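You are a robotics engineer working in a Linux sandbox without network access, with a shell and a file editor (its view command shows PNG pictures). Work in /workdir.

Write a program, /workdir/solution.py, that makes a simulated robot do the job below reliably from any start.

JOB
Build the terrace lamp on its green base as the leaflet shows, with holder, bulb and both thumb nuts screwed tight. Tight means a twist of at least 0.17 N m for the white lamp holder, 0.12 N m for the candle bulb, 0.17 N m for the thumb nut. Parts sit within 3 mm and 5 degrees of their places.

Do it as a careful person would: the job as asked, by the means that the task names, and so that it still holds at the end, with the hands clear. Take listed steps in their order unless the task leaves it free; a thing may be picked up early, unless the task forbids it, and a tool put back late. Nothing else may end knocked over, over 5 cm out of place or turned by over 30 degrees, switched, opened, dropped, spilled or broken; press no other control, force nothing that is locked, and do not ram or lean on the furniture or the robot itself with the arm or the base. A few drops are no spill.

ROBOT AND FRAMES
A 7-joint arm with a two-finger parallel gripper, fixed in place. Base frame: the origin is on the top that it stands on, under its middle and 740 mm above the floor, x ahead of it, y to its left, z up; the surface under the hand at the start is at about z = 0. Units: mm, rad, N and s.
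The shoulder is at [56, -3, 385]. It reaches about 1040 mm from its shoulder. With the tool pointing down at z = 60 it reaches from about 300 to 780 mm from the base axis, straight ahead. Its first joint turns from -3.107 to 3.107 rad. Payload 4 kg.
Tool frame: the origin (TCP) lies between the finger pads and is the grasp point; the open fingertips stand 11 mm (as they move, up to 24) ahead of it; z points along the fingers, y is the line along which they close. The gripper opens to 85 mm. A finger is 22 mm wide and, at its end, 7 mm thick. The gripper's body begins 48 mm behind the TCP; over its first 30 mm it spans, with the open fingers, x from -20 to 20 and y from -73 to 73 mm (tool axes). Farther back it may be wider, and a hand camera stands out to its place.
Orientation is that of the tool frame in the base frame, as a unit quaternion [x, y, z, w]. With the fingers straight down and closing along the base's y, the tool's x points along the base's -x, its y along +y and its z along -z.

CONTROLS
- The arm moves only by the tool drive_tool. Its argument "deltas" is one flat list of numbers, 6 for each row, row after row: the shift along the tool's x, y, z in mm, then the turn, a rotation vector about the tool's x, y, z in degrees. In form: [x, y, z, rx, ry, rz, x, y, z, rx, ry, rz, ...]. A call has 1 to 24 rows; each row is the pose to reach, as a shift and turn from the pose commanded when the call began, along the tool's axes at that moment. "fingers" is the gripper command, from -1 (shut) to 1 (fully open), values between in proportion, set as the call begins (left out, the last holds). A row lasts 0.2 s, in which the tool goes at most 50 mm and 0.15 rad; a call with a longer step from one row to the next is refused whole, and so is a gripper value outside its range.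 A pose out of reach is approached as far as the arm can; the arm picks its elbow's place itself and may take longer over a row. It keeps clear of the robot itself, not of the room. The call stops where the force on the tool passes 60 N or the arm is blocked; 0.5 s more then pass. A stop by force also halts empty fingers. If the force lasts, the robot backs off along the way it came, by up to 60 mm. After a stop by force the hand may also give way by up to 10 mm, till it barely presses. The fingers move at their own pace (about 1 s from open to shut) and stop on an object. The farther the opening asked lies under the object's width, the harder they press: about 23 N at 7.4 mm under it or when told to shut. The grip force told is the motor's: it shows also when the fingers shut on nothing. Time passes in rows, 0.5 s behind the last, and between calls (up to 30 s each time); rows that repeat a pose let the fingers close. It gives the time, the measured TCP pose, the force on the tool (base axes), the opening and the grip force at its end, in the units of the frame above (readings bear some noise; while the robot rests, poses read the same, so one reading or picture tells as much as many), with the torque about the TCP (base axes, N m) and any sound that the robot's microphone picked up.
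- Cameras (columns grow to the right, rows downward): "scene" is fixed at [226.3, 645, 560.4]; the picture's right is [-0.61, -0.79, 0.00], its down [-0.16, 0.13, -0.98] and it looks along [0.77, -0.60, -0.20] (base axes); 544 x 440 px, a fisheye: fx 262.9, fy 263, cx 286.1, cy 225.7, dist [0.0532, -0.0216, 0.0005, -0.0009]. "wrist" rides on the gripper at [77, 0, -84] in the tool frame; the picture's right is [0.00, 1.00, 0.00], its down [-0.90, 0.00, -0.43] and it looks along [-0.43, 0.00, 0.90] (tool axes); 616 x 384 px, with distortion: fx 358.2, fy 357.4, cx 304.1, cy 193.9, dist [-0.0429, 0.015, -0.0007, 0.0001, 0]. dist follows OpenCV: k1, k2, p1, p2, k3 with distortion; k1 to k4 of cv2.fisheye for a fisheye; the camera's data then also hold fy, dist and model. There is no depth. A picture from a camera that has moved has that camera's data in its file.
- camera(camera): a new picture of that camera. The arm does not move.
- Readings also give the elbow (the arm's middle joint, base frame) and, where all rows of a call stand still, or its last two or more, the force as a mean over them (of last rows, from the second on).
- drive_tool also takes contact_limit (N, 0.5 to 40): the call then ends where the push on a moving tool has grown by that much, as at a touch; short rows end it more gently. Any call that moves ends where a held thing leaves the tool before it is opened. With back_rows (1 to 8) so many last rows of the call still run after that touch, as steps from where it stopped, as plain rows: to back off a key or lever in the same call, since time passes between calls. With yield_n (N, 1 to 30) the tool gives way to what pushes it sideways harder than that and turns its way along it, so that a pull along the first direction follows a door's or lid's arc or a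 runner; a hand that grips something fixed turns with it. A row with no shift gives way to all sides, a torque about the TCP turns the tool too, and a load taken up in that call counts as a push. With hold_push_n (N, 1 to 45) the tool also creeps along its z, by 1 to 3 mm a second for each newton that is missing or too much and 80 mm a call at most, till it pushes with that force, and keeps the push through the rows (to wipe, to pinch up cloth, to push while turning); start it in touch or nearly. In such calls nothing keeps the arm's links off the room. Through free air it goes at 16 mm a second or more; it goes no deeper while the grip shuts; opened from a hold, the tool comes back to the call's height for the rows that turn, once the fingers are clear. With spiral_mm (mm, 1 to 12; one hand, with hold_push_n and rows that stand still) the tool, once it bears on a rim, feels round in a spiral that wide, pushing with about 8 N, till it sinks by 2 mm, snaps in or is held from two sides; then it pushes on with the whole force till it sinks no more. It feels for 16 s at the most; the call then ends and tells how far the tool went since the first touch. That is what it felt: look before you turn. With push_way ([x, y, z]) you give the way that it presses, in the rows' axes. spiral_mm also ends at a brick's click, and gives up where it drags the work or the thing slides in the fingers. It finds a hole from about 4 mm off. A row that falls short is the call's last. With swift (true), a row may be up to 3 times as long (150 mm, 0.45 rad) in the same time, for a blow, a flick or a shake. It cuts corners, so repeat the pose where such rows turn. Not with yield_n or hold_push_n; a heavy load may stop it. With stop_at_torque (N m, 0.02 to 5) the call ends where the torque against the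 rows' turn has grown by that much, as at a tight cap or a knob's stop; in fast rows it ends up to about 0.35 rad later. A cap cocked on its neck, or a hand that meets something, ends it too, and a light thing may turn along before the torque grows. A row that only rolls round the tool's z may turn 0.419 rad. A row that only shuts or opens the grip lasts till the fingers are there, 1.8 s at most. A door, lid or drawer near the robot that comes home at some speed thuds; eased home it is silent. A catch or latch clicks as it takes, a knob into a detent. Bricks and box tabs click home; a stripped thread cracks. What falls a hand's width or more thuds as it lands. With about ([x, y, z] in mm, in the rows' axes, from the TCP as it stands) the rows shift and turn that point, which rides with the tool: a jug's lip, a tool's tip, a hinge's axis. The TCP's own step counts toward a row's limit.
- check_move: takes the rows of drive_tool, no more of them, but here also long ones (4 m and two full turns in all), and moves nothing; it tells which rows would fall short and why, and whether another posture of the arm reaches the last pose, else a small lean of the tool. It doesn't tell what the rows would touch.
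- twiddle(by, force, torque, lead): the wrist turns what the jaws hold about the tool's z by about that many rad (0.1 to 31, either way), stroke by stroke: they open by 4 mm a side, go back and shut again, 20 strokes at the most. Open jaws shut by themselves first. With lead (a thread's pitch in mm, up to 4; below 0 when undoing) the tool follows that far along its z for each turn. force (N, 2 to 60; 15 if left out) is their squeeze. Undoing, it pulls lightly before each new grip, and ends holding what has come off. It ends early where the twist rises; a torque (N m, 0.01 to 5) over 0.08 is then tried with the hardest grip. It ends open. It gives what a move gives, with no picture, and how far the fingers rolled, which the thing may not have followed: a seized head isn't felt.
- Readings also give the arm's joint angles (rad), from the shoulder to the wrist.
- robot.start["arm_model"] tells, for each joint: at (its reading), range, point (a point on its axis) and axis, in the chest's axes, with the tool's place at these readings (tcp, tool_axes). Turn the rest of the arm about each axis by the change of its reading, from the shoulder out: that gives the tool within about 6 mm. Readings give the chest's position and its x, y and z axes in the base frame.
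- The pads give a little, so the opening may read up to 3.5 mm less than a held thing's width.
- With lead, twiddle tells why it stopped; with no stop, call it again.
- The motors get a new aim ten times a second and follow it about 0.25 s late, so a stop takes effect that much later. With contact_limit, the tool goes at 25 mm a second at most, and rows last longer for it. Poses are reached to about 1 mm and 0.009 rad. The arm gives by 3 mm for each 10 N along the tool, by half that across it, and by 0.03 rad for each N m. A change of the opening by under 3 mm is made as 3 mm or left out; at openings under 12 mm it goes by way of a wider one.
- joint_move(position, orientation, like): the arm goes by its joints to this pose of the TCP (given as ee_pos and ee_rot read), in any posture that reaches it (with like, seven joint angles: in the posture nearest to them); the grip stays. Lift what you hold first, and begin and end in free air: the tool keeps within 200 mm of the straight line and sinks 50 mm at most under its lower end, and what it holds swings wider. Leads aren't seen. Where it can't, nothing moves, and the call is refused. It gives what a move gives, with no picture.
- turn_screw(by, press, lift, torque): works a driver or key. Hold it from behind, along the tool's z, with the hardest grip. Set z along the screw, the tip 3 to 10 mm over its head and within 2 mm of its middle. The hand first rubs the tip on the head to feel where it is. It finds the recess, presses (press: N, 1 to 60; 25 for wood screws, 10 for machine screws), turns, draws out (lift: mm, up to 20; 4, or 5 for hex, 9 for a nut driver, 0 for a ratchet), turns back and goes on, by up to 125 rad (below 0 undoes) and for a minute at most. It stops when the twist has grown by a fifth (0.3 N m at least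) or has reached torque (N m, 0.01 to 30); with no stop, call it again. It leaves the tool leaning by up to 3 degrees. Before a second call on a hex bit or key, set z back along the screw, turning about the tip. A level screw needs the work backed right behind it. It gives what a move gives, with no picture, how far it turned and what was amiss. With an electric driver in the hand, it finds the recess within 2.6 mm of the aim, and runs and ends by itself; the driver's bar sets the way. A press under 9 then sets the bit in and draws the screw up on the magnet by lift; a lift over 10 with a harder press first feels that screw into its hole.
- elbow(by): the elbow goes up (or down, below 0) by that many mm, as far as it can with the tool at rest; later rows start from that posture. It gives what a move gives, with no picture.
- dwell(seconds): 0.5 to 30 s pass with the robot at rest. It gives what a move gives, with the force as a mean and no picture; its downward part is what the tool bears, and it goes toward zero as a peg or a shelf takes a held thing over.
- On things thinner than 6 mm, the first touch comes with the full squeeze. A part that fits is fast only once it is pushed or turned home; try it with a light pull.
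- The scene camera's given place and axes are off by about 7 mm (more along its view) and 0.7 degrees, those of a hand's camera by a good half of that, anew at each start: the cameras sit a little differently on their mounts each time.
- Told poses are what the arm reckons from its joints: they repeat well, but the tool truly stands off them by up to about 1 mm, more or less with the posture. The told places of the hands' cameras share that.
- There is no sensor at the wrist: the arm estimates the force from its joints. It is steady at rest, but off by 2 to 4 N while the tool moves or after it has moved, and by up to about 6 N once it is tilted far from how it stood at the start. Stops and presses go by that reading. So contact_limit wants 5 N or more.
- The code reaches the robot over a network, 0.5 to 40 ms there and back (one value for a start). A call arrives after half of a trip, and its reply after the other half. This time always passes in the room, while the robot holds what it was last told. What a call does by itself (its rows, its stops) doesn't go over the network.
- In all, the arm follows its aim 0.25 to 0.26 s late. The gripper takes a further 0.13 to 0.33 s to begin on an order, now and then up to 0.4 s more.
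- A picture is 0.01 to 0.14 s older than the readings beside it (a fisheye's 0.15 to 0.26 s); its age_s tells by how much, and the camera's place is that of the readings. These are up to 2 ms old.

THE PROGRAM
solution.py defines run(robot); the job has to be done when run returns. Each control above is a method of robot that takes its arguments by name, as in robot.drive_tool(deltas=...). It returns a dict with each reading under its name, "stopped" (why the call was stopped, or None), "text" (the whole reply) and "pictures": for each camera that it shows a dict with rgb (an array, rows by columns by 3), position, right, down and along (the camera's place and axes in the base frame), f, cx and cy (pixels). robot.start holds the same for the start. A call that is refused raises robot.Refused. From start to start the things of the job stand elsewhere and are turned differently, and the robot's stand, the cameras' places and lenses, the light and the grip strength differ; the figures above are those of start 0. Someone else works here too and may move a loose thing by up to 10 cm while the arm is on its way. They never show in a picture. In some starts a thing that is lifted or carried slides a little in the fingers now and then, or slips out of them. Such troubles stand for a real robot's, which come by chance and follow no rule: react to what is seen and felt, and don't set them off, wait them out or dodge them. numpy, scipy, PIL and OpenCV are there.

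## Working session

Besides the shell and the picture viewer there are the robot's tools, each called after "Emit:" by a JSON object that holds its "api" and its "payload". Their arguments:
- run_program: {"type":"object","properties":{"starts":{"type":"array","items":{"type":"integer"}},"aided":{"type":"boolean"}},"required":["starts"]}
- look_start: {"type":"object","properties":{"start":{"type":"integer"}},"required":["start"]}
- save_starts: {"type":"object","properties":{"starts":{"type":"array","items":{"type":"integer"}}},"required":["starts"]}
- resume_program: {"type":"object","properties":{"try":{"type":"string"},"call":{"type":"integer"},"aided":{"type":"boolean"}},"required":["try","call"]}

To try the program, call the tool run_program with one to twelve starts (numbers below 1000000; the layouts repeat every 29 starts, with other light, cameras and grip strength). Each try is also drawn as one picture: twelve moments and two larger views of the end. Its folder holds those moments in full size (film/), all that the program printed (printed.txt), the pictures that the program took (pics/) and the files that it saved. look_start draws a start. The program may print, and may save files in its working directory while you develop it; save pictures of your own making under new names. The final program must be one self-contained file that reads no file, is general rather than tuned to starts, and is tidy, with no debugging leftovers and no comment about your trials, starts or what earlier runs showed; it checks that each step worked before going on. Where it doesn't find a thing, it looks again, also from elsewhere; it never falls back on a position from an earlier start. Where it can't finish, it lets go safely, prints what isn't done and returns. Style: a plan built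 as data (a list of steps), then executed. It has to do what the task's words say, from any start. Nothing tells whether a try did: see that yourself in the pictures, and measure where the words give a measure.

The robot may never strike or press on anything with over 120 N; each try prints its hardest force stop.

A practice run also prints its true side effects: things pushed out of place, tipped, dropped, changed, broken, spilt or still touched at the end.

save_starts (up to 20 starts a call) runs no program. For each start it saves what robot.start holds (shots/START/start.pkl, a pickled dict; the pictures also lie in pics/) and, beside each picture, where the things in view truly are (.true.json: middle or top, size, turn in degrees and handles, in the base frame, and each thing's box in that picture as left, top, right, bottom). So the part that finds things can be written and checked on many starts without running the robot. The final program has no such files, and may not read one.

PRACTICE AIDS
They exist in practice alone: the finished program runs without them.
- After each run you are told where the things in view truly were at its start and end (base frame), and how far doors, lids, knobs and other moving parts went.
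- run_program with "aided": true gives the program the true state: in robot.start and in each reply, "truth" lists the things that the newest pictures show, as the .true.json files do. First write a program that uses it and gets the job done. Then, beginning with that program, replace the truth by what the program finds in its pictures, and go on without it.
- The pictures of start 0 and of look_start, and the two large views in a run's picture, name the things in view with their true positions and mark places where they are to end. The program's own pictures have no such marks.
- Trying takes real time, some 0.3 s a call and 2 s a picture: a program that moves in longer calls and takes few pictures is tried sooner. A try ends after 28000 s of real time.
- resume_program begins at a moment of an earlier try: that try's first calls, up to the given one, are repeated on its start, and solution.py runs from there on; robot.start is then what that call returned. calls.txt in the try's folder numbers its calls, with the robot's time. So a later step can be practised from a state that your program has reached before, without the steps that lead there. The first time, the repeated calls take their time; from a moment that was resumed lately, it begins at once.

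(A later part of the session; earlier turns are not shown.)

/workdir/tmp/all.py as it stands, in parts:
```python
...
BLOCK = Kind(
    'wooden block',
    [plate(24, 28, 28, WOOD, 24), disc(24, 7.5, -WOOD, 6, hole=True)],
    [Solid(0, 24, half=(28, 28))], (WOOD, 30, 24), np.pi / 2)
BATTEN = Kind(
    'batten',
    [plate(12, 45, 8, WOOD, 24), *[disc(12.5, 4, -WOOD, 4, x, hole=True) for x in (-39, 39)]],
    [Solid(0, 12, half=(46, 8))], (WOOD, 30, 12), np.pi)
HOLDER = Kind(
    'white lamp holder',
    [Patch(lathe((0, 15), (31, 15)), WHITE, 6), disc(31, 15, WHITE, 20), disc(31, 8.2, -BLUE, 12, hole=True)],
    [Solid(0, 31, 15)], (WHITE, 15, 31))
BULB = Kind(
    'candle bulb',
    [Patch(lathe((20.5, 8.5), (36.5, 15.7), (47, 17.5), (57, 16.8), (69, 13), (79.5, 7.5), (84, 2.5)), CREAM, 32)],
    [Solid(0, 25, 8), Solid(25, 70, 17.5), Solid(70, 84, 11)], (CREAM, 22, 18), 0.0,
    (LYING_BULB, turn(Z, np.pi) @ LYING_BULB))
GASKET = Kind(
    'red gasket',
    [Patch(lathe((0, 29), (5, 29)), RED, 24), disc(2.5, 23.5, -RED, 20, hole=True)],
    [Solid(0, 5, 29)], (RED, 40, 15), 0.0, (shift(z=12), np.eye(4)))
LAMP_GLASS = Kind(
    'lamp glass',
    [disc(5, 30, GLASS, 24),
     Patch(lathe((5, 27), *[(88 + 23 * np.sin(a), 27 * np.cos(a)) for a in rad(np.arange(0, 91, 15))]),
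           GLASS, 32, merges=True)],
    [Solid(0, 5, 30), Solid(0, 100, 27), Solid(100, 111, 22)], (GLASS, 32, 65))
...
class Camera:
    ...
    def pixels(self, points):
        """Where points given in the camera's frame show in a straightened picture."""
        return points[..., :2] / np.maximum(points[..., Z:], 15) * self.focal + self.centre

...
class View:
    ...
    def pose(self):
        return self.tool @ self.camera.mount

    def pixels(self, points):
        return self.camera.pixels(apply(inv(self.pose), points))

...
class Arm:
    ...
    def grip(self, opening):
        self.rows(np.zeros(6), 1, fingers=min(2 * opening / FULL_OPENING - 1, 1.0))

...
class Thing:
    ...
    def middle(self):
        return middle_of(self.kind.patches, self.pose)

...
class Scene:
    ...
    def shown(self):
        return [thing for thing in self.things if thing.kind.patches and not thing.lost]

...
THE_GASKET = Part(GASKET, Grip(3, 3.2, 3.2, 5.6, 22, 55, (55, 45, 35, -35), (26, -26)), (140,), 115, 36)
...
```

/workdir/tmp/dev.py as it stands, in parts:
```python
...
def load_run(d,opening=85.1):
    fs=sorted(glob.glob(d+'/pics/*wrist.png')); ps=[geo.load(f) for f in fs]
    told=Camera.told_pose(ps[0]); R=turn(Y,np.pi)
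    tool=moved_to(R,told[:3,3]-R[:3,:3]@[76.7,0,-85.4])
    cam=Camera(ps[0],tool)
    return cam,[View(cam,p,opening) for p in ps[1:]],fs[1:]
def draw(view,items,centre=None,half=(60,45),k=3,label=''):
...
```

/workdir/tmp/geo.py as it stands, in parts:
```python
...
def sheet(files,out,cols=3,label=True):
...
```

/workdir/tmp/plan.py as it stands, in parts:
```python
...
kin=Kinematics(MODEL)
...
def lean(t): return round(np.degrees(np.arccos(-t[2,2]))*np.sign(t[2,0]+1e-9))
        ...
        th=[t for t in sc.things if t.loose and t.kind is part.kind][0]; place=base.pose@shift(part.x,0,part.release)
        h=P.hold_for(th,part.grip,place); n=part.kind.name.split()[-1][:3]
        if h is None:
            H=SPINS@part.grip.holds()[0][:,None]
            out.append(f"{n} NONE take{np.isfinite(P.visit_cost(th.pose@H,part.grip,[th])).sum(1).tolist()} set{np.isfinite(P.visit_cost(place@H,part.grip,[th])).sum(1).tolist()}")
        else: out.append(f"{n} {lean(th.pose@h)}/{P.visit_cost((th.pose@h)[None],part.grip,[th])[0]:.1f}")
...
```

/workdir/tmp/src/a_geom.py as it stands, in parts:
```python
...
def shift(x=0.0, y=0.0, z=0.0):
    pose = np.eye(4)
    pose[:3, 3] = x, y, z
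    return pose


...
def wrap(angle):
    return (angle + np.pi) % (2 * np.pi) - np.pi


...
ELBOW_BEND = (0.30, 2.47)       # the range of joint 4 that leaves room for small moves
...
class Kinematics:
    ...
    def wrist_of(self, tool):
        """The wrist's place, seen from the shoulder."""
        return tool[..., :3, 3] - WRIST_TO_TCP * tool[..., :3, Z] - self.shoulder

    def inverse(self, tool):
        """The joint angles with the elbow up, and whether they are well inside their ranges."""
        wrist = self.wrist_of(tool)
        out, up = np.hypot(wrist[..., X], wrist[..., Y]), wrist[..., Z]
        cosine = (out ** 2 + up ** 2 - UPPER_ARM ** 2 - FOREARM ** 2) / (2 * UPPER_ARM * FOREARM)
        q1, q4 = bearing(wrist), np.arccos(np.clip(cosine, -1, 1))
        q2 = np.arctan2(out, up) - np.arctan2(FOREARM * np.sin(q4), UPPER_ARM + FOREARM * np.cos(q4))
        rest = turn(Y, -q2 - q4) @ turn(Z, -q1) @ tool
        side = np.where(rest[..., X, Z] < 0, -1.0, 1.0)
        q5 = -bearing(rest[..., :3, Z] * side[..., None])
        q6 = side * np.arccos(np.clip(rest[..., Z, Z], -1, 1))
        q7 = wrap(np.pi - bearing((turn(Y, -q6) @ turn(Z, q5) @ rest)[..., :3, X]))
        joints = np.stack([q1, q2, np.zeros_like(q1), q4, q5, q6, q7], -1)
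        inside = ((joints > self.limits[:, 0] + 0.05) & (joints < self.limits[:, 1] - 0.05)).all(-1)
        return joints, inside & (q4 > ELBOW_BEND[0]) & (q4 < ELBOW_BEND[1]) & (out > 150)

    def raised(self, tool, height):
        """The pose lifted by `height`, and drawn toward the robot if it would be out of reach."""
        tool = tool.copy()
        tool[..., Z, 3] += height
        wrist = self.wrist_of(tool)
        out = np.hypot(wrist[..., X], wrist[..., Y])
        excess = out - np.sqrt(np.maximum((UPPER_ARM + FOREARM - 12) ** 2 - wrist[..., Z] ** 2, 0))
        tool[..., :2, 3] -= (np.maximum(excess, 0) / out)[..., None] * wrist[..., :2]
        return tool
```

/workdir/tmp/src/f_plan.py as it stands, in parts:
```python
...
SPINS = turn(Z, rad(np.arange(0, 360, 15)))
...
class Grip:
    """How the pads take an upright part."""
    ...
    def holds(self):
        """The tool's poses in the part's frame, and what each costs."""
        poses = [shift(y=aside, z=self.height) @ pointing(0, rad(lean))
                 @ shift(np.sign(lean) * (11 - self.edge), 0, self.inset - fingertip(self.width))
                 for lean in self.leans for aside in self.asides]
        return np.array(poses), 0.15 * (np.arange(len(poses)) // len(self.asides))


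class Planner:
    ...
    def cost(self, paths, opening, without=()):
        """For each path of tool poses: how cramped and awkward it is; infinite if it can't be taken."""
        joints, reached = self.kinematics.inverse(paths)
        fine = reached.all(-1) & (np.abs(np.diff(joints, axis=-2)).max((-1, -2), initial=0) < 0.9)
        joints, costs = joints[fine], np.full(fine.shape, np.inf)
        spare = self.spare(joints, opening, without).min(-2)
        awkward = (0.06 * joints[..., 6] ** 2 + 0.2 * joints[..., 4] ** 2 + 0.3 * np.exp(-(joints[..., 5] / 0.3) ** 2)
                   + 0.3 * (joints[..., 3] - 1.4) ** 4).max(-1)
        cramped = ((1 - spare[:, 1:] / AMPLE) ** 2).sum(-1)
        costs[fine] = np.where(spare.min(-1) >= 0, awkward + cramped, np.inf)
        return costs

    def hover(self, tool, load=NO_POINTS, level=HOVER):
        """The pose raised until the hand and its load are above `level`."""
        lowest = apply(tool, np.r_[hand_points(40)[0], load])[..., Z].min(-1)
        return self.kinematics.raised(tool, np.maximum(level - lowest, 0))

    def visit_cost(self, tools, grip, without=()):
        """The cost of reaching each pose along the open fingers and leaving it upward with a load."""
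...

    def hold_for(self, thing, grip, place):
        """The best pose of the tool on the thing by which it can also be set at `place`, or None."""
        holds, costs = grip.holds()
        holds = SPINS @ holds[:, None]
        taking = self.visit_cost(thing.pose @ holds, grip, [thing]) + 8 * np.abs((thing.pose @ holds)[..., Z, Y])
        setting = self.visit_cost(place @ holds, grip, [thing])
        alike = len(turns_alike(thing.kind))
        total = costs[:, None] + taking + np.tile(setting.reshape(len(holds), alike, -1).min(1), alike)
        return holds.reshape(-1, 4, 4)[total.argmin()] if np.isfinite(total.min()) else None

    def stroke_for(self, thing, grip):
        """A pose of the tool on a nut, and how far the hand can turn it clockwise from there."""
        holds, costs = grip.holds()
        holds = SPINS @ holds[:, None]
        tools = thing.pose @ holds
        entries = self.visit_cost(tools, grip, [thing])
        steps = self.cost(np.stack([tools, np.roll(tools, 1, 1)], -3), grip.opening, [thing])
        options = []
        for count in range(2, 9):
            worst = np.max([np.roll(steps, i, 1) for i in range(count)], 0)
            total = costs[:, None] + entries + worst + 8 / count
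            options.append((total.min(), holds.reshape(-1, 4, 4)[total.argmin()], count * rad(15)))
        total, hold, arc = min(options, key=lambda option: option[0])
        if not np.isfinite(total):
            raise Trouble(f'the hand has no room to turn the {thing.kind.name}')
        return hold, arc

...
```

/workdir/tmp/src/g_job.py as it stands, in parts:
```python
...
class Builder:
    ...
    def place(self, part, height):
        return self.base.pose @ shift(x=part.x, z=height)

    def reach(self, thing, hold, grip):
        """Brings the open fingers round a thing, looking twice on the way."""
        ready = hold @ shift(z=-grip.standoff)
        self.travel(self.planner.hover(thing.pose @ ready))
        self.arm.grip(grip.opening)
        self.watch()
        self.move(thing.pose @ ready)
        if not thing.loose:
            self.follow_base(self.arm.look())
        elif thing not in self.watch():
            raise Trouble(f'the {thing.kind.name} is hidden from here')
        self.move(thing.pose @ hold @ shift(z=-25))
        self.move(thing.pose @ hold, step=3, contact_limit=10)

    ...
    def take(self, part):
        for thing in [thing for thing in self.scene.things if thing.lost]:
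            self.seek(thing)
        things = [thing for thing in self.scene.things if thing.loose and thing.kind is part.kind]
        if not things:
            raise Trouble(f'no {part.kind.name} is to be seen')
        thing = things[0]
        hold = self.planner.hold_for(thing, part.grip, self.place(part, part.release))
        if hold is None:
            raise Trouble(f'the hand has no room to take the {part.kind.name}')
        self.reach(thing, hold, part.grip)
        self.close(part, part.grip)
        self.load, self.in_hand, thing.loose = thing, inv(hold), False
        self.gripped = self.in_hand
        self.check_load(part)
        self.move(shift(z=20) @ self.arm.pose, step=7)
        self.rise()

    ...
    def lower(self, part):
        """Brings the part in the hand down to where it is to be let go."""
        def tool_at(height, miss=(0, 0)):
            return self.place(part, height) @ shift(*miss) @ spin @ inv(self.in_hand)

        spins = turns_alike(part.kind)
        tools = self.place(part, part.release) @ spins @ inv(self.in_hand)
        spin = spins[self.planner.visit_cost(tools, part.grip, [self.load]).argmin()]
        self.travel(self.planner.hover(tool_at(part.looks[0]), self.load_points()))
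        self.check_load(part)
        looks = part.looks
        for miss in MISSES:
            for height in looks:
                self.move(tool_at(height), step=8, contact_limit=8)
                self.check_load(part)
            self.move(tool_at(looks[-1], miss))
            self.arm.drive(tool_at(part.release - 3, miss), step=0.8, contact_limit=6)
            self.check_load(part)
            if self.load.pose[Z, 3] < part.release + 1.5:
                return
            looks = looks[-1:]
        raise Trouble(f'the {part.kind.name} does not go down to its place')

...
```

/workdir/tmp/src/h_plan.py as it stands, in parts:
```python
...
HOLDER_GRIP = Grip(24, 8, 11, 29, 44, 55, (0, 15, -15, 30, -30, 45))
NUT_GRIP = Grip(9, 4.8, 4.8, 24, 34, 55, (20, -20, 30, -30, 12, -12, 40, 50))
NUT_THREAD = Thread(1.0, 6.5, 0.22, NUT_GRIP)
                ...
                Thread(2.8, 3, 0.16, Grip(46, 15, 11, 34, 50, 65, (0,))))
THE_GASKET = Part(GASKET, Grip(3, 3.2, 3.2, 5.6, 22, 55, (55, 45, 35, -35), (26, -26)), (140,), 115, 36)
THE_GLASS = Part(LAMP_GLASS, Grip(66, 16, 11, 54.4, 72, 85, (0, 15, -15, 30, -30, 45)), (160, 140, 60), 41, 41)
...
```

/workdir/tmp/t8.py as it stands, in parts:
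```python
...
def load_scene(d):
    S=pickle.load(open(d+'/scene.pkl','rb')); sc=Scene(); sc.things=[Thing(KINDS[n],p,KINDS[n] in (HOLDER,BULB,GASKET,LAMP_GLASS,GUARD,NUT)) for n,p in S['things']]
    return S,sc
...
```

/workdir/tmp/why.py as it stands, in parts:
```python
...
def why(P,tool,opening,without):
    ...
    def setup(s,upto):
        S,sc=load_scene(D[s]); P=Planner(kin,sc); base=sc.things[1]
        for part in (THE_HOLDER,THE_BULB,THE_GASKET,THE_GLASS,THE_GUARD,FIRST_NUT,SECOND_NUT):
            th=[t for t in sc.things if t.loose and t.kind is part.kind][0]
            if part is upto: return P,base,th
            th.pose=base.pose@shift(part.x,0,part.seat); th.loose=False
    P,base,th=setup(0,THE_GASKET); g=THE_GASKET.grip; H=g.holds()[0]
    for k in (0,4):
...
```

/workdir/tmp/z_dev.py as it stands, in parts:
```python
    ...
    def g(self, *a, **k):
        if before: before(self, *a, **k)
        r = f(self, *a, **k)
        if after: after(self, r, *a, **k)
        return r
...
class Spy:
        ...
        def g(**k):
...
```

```bash
cd /workdir/tmp/src && cat ../mk033.txt | tr '\n' ' '; python - <<'EOF'
s=open('a_geom.py').read()
old=s[s.index('    def raised(self'):]
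new='''    def raised(self, tool, height):
        """The pose lifted by `height`, and moved in or out if the arm could not reach it."""
        tool = tool.copy()
        tool[..., Z, 3] += height
        wrist = self.wrist_of(tool)
        out = np.hypot(wrist[..., X], wrist[..., Y])
        near, far = (np.sqrt(np.maximum(reach ** 2 - wrist[..., Z] ** 2, 170 ** 2)) for reach in (280, 725))
        tool[..., :2, 3] += (np.clip(out, near, far) / out - 1)[..., None] * wrist[..., :2]
        return tool
'''
open('a_geom.py','w').write(s.replace(old,new))
s=open('f_plan.py').read()
s=s.replace("8 / count","20 / count")
s=s.replace('''    def hold_for(self, thing, grip, place):
''','''    def hold_for(self, thing, grip, place, under=()):
''')
s=s.replace("setting = self.visit_cost(place @ holds, grip, [thing])","setting = self.visit_cost(place @ holds, grip, [thing, *under])")
open('f_plan.py','w').write(s)
s=open('h_plan.py').read()
s=s.replace("Grip(3, 3.2, 3.2, 5.6, 22, 55, (55, 45, 35, -35), (26, -26)), (140,), 115, 36)","Grip(3, 3.2, 3.2, 5.6, 14, 55, (55, 45, 35, 25, -30), (26, -26)), (140,), 125, 36)")
s=s.replace("(20, -20, 30, -30, 12, -12, 40, 50)","(25, -25, 35, -35, 15, -15, 45)")
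open('h_plan.py','w').write(s)
s=open('g_job.py').read()
s=s.replace("self.place(part, part.release))\n        if hold is None","self.place(part, part.release), self.under(part))\n        if hold is None")
s=s.replace("visit_cost(tools, part.grip, [self.load]).argmin()","visit_cost(tools, part.grip, [self.load, *self.under(part)]).argmin()")
s=s.replace('''    def reach(self''','''    def under(self, part):
        """The things on a part's own axis, which its grips are made to pass."""
        return [thing for other, thing in self.mounted.items() if other.x == part.x]

    def reach(self''')
open('g_job.py','w').write(s)
s=open('../plan.py').read()
s=s.replace("h=P.hold_for(th,part.grip,place)","under=[t for t in sc.things if t.kind in (HOLDER,BULB,GASKET,LAMP_GLASS) and not t.loose and not part.x]; h=P.hold_for(th,part.grip,place,under)").replace("place@H,part.grip,[th]","place@H,part.grip,[th,*under]")
open('../plan.py','w').write(s)
EOF
cd ..; sleep 100; cat mk033.txt | tr '\n' ' '; python plan.py
```

```text
29 [] 30 [] 31 [] 29 [] 30 [] 31 [] 32 [] 33 [] 34 [] 35 [] 36 [] 37 [] 38 [] 0 hol 0/0.0 | bul 57/0.2 | gas -30/0.7 | gla 0/0.1 | gua 0/0.3 | nut -25/0.0 arc45@35 | nut -25/0.0 arc60@-25 7
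1 hol 0/0.1 | bul 56/0.6 | gas -30/0.8 | gla 0/0.2 | gua -15/0.1 | nut -25/0.0 arc60@-15 | nut -25/0.0 arc60@-15 7
2 hol 30/0.1 | bul NONE take[0, 0, 0, 0, 0, 0, 0, 0, 0, 0] set[12, 10, 13, 17, 9, 16, 6, 5, 5, 4] | gas -30/0.7 | gla -15/0.1 | gua -15/0.1 | nut -25/0.1 NOARC | nut -25/0.0 arc90@-35 7
3 hol 0/0.0 | bul 56/0.7 | gas -30/0.5 | gla 0/0.0 | gua 15/0.3 | nut -25/0.0 arc75@35 | nut -25/0.2 arc60@-25 6
4 hol 0/0.0 | bul NONE take[0, 0, 0, 0, 0, 0, 0, 0, 0, 0] set[9, 7, 12, 17, 6, 16, 2, 1, 3, 2] | gas -30/0.6 | gla 0/0.1 | gua 15/0.3 | nut -25/0.1 arc90@-35 | nut -35/0.2 NOARC 7
5 hol 0/0.1 | bul NONE take[0, 0, 0, 0, 0, 0, 0, 0, 0, 0] set[10, 8, 13, 13, 11, 14, 5, 9, 5, 11] | gas -30/0.6 | gla 0/0.3 | gua 15/0.1 | nut -25/0.1 arc60@35 | nut 25/0.0 arc60@-15 7
6 hol 0/0.4 | bul 46/0.7 | gas -30/0.6 | gla 0/0.1 | gua 30/0.0 | nut -25/0.0 arc60@45 | nut -25/0.1 arc60@-15 6
7 hol 0/0.0 | bul NONE take[0, 0, 0, 0, 0, 0, 0, 0, 0, 0] set[8, 6, 9, 18, 8, 16, 6, 5, 5, 2] | gas -30/0.7 | gla -15/0.2 | gua -15/0.2 | nut -25/0.3 arc90@-35 | nut -35/0.0 NOARC 6
8 hol 0/0.0 | bul NONE take[0, 0, 0, 0, 0, 0, 0, 0, 0, 0] set[10, 7, 14, 12, 11, 12, 5, 10, 4, 9] | gas -30/0.5 | gla 0/0.1 | gua 0/0.3 | nut -25/0.0 arc60@-15 | nut 25/0.1 arc60@35 7
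9 hol 0/0.5 | bul NONE take[0, 0, 0, 0, 0, 0, 0, 0, 0, 0] set[9, 5, 10, 16, 7, 14, 4, 5, 4, 4] | gas -30/0.7 | gla 0/0.0 | gua 15/0.1 | nut -25/0.1 NOARC | nut -25/0.0 arc90@-35 7
```

```bash
cd /workdir/tmp/src && python - <<'EOF'
s=open('a_geom.py').read()
old=s[s.index("        inside = ((joints"):s.index("    def raised(self")]
new='''        return joints, self.inside(joints) & (q4 > ELBOW_BEND[0]) & (q4 < ELBOW_BEND[1]) & (out > 150)

    def inside(self, joints):
        return ((joints > self.limits[:, 0] + 0.05) & (joints < self.limits[:, 1] - 0.05)).all(-1)

    def follow(self, paths):
        """The joint angles along paths of the tool, without flips of the wrist, and which paths can be gone."""
        joints, reached = self.inverse(paths)
        wrists = np.moveaxis(joints[..., 4:], -2, 0)
        for before, now in zip(wrists, wrists[1:]):
            flipped = np.cos(now[..., 0] - before[..., 0]) < 0
            now[flipped] = now[flipped] * (1, -1, 1) + (np.pi, 0, np.pi)
            now[...] = before + wrap(now - before)
        return joints, (reached & self.inside(joints)).all(-1)

'''
open('a_geom.py','w').write(s.replace(old,new))
s=open('f_plan.py').read()
old=s[s.index("        joints, reached = self.kinematics.inverse(paths)"):s.index("        joints, costs = joints[fine]")]
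s=s.replace(old,"        joints, fine = self.kinematics.follow(paths)\n")
s=s.replace('''        steps = self.cost(np.stack([tools, np.roll(tools, 1, 1)], -3), grip.opening, [thing])
        options = []
        for count in range(2, 9):
            worst = np.max([np.roll(steps, i, 1) for i in range(count)], 0)
            total = costs[:, None] + entries + worst + 20 / count
''','''        options = []
        for count in range(2, 8):
            arcs = np.stack([np.roll(tools, i, 1) for i in range(count + 1)], -3)
            total = costs[:, None] + entries + self.cost(arcs, grip.opening, [thing]) + 20 / count
''')
open('f_plan.py','w').write(s)
EOF
cd ..; python - <<'EOF'
import re
s=open('why.py').read()
s=s[:s.index("    P,base,th=setup(0,THE_GASKET)")]
s+='''    def path(P,t,g,wo):
        r=t@shift(z=-g.standoff); out=[]
        for n,p,o in [('hov',P.hover(r),g.opening),('r35',kin.raised(r,35),g.opening),('rdy',r,g.opening),('mid',t@shift(z=-g.standoff*.3),g.opening),('at',t,g.opening)]+[(f'up{h}',kin.raised(t,h),g.width) for h in (0,20,50,100,150)]:
            w=why(P,p,o,wo)
            if w: out.append(n+': '+w)
        return ' ; '.join(out[:3])
    part=eval(sys.argv[1])
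    for s in map(int,sys.argv[2].split(',')):
        P,base,th=setup(s,part); g=part.grip; H=g.holds()[0]
        for k in eval(sys.argv[3]):
            T=th.pose@SPINS@H[k]
            for i in eval(sys.argv[4]):
                if T[i][2,2]<0: print(s,k,i,lean(T[i]),path(P,T[i],g,[th]))
'''
open('why.py','w').write(s)
EOF
python plan.py; python why.py THE_GASKET 0,3 0,2 0,6,12,18
```

```text
0 hol 0/0.0 | bul 57/0.2 | gas -30/0.7 | gla 0/0.1 | gua 0/0.3 | nut -25/0.0 arc45@35 | nut -25/0.0 arc60@-25 9
1 hol 0/0.1 | bul 56/0.6 | gas -30/0.8 | gla 0/0.2 | gua -15/0.1 | nut -25/0.0 arc60@-15 | nut -25/0.0 arc60@-15 9
2 hol 30/0.1 | bul NONE take[0, 0, 0, 0, 0, 0, 0, 0, 0, 0] set[12, 10, 14, 19, 10, 20, 6, 5, 5, 4] | gas -30/0.7 | gla -15/0.1 | gua -15/0.1 | nut -25/0.1 arc45@25 | nut -25/0.0 arc90@-35 10
3 hol 0/0.0 | bul 56/0.7 | gas -30/0.5 | gla 0/0.0 | gua 15/0.3 | nut -25/0.0 arc90@35 | nut -25/0.2 arc60@-25 10
4 hol 0/0.0 | bul NONE take[0, 0, 0, 0, 0, 0, 0, 0, 0, 0] set[9, 7, 13, 19, 6, 20, 2, 1, 3, 3] | gas -30/0.6 | gla 0/0.1 | gua 15/0.3 | nut -25/0.1 arc90@-35 | nut 25/0.2 NOARC 10
5 hol 0/0.1 | bul NONE take[0, 0, 0, 0, 0, 0, 0, 0, 0, 0] set[12, 10, 15, 17, 13, 18, 5, 9, 5, 11] | gas -30/0.6 | gla 0/0.3 | gua 15/0.1 | nut -25/0.1 arc90@35 | nut 25/0.0 arc60@-15 10
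6 hol 0/0.4 | bul 46/0.7 | gas -30/0.6 | gla 0/0.1 | gua 30/0.0 | nut -25/0.0 arc60@35 | nut -25/0.1 arc60@-15 10
7 hol 0/0.0 | bul NONE take[0, 0, 0, 0, 0, 0, 0, 0, 0, 0] set[8, 6, 11, 18, 8, 18, 6, 5, 6, 3] | gas -30/0.7 | gla -15/0.2 | gua -15/0.2 | nut -25/0.3 arc90@-35 | nut -35/0.0 arc30@-15 9
8 hol 0/0.0 | bul NONE take[0, 0, 0, 0, 0, 0, 0, 0, 0, 0] set[12, 8, 16, 16, 12, 18, 6, 11, 4, 9] | gas -30/0.5 | gla 0/0.1 | gua 0/0.3 | nut -25/0.0 arc60@-15 | nut 25/0.1 arc90@35 10
9 hol 0/0.5 | bul NONE take[0, 0, 0, 0, 0, 0, 0, 0, 0, 0] set[10, 5, 12, 17, 7, 16, 4, 5, 4, 4] | gas -30/0.7 | gla 0/0.0 | gua 15/0.1 | nut -25/0.1 arc60@25 | nut -25/0.0 arc90@-35 10
10 hol 0/0.0 | bul NONE take[0, 0, 0, 0, 0, 0, 0, 0, 0, 0] set[12, 9, 15, 20, 11, 22, 6, 7, 6, 5] | gas -30/0.4 | gla 0/0.0 | gua 15/0.3 | nut -25/0.0 arc60@-25 | nut -25/0.0 arc60@25 10
11 hol 0/0.0 | bul 27/0.6 | gas 55/1.1 | gla 0/0.0 | gua 0/0.3 | nut -15/0.3 arc60@-15 | nut -25/0.0 arc60@-15 9
0 0 0 55 r35: bulb1 -10.5@[ -58.  -20. -104.] ; rdy: bulb1 -27.8@[  -0.   -0. -120.] ; mid: bulb2 -28.4@[  -0.   -0. -184.]
0 0 6 55 hov: IK[-0.8  1.5  0.   0.3 -0.7  2.   2.3] ; rdy: IK[-0.8  1.7  0.   0.  -0.7  2.1  2.2] leaflet0 -68.2@[  -0.   -0. -312.] wall0 -3.8@[  -0.   -0. -312.] ; mid: IK[-0.7  1.8  0.   0.  -0.7  2.   2.2] leaflet0 -61.7@[  -0.   -0. -312.]
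0 0 12 55 hov: IK[-0.3  1.5  0.   0.3  0.3  2.2 -2.7] ; r35: IK[-0.3  1.6  0.   0.3  0.3  2.1 -2.8] bulb1 -13.4@[-19.  10. -13.] ; rdy: IK[-0.3  1.7  0.   0.   0.4  2.3 -2.7]
0 0 18 55 
0 2 0 45 rdy: bulb1 -8.4@[ -58.  -20. -122.] ; mid: bulb2 -0.9@[  -0.   -0. -184.] ; at: batten0 -3.5@[-11.  14.  24.] bulb2 -3.1@[  -0.   -0. -184.]
0 2 6 45 rdy: IK[-0.7  1.7  0.   0.  -0.6  2.   2.2] leaflet0 -12.9@[  -0.   -0. -312.] ; mid: IK[-0.7  1.7  0.   0.  -0.6  1.9  2.2] leaflet0 -4.4@[  -0.   -0. -312.] ; at: IK[-0.7  1.7  0.   0.  -0.6  1.9  2.2] leaflet0 -0.2@[  -0.   -0. -312.]
0 2 12 45 hov: IK[-0.3  1.4  0.   0.3  0.3  2.1 -2.8] ; r35: IK[-0.3  1.5  0.   0.3  0.3  2.  -2.8] bulb1 -17.7@[ 0. 14. 24.] ; rdy: IK[-0.3  1.7  0.   0.   0.3  2.2 -2.7]
0 2 18 45 
3 0 0 55 at: batten0 -3.5@[-11. -14.  24.] ; up0: batten0 -3.5@[-11. -10.  24.]
3 0 6 55 hov: IK[-0.3  0.9  0.   2.4 -1.4  0.9 -3. ] ; up150: IK[-0.1  0.8  0.   2.4 -1.5  1.  -3. ]
3 0 12 55 r35: bulb1 -10.0@[ -58.  -20. -104.] glass2 -4.6@[-20.  70. -50.] ; rdy: bulb1 -27.4@[  -0.   -0. -120.] glass1 -24.0@[-20.  70. -50.] ; mid: bulb2 -28.3@[  -0.   -0. -184.] glass1 -24.5@[-20.  70. -90.]
3 0 18 55 r35: leaflet0 -43.0@[  -0.   -0. -312.] ; rdy: leaflet0 -65.3@[  -0.   -0. -312.] ; mid: leaflet0 -49.3@[  -0.   -0. -312.] glass1 -14.2@[ 20. -70. -50.]
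3 2 0 45 at: batten0 -3.5@[-11. -14.  24.] ; up0: batten0 -3.5@[-11. -10.  24.]
3 2 6 45 hov: IK[-0.1  0.7  0.   2.4 -1.4  0.8  3.1] ; up150: IK[ 0.   0.7  0.   2.4 -1.5  0.8  3. ]
3 2 12 45 rdy: bulb1 -8.8@[ -58.  -20. -122.] glass1 -10.4@[-20.  70. -50.] ; mid: bulb2 -0.8@[  -0.   -0. -184.] glass1 -9.3@[-20.  70. -90.] ; at: batten0 -3.5@[-11.  14.  24.] bulb2 -2.8@[  -0.   -0. -184.] glass1 -4.7@[-20.  70. -90.]
3 2 18 45 rdy: leaflet0 -1.6@[  -0.   -0. -312.] ; mid: glass1 -14.0@[  0. -70. -50.] ; at: glass1 -13.3@[  0. -70. -70.]
```

```bash
cd /workdir/tmp; python why.py THE_BULB 4,5,7,8,9,10 0,6,8 0,12 | cut -c1-250
```

```text
4 0 12 56 hov: IK[-1.5  0.9  0.   2.4 -1.1  0.9 -3. ]
4 6 12 36 r35: IK[-1.2  0.8  0.   2.4 -1.5  0.6 -3. ] ; rdy: IK[-1.2  0.9  0.   2.5  1.4 -0.6  0.5]
4 8 12 26 r35: IK[-1.   0.7  0.   2.4 -1.5  0.5  3. ] ; rdy: IK[-1.   0.8  0.   2.5  1.2 -0.5  0.4] ; mid: IK[-0.9  1.   0.   2.5  0.9 -0.6  0.6]
5 0 12 56 r35: IK[ 1.6  1.1  0.   2.   1.5  1.  -3.1] ; mid: gasket0 -0.5@[-11.  32.  21.] ; at: gasket0 -2.9@[-9. 40.  3.]
5 6 12 36 at: gasket0 -2.5@[-9. 40. 13.]
5 8 12 26 at: gasket0 -2.8@[-9. 40. 13.]
7 0 12 56 hov: IK[ 0.1  1.5  0.   0.3  0.6  2.1 -2.4] ; r35: IK[ 0.1  1.6  0.   0.3  0.6  2.  -2.5] ; rdy: IK[ 0.1  1.7  0.   0.   0.7  2.2 -2.3]
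7 6 12 36 rdy: IK[ 0.   1.6  0.   0.   0.4  2.  -2.3] ; mid: IK[-0.   1.7  0.   0.   0.4  1.9 -2.3] ; at: IK[-0.   1.7  0.   0.   0.4  1.9 -2.3] block0 -5.9@[11. 32. 21.]
7 8 12 26 rdy: IK[-0.   1.6  0.   0.   0.3  1.9 -2.3] ; mid: IK[-0.1  1.6  0.   0.   0.3  1.8 -2.3] ; at: IK[-0.1  1.7  0.   0.   0.3  1.8 -2.3] block0 -6.0@[11. 32. 21.]
8 0 12 57 hov: IK[0.6 0.9 0.  2.4 1.3 1.  3. ] ; at: block0 -8.1@[-58. -20. -85.] ; up0: block0 -8.1@[-58. -20. -85.]
8 6 12 37 
8 8 12 27 
9 0 12 57 rdy: stand0 -11.8@[  -0.   -0. -152.] ; mid: stand0 -12.6@[  -0.   -0. -184.] block0 -0.3@[-11. -32.   2.] ; at: stand0 -12.0@[  -0.   -0. -216.] block0 -6.3@[-19. -28. -16.]
9 6 12 37 r35: IK[1.4 0.8 0.  2.4 1.4 0.6 3. ] ; rdy: IK[ 1.4  1.   0.   2.6 -1.1 -0.7 -0.8] ; mid: IK[ 1.2  1.2  0.   2.6 -0.9 -0.8 -0.9]
9 8 12 27 r35: IK[ 1.1  0.7  0.   2.4  1.5  0.5 -3. ] ; rdy: IK[ 1.1  0.9  0.   2.7 -0.9 -0.6 -0.7] ; mid: IK[ 1.   1.   0.   2.6 -0.7 -0.7 -0.8]
10 0 12 57 mid: IK[ 0.1  1.2  0.   1.8 -0.7  1.1  3.1] block0 -1.4@[  0. -32.  21.] ; at: IK[ 0.2  1.3  0.   1.8 -0.8  1.   3.1] block0 -12.8@[ -9. -40.  13.] ; up0: IK[ 0.2  1.3  0.   1.8 -0.8  1.   3.1] block0 -9.8@[ -9. -32.  15.]
10 6 12 37 mid: IK[ 0.3  1.   0.   2.1 -0.9  0.7  3.1] block0 -0.4@[-11. -32.  21.] ; at: IK[ 0.3  1.1  0.   2.1 -1.   0.6 -3.1] block0 -11.7@[ -9. -40.  13.] ; up0: IK[ 0.3  1.1  0.   2.1 -1.   0.6 -3.1] block0 -8.9@[  0. -32.  15.]
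10 8 12 27 mid: IK[ 0.4  0.9  0.   2.2 -1.   0.5  3.1] block0 -1.1@[-11. -32.  21.] ; at: IK[ 0.4  1.   0.   2.2 -1.1  0.5 -3.1] block0 -10.9@[ -9. -40.  13.] ; up0: IK[ 0.4  1.   0.   2.2 -1.1  0.5 -3.1] block0 -8.9@[  0. -32.  15.]
```

```bash
cd /workdir/tmp; cat > t9.py <<'EOF'
from plan import *
ims=[]
for s in (2,5,7,8,9,10):
    d=glob.glob(f'/workdir/runs/033_start{s+29}')[0]; cam,views,fs=load_run(d); S,sc=load_scene(d); cam.mount=S['mount']
    th=[t for t in sc.things if t.kind is BULB][0]
    v=min(views,key=lambda v:np.linalg.norm(v.pixels(th.middle[None])[0]-(308,130)))
    ims.append(draw(v,[(t.kind.patches,t.pose) for t in sc.shown() if t.kind in (BULB,BLOCK,BATTEN)],th.middle,(75,55),4,str(s)))
geo.sheet(ims,'/workdir/tmp/a.png',3)
EOF
python t9.py
```

```text
(no output)
```

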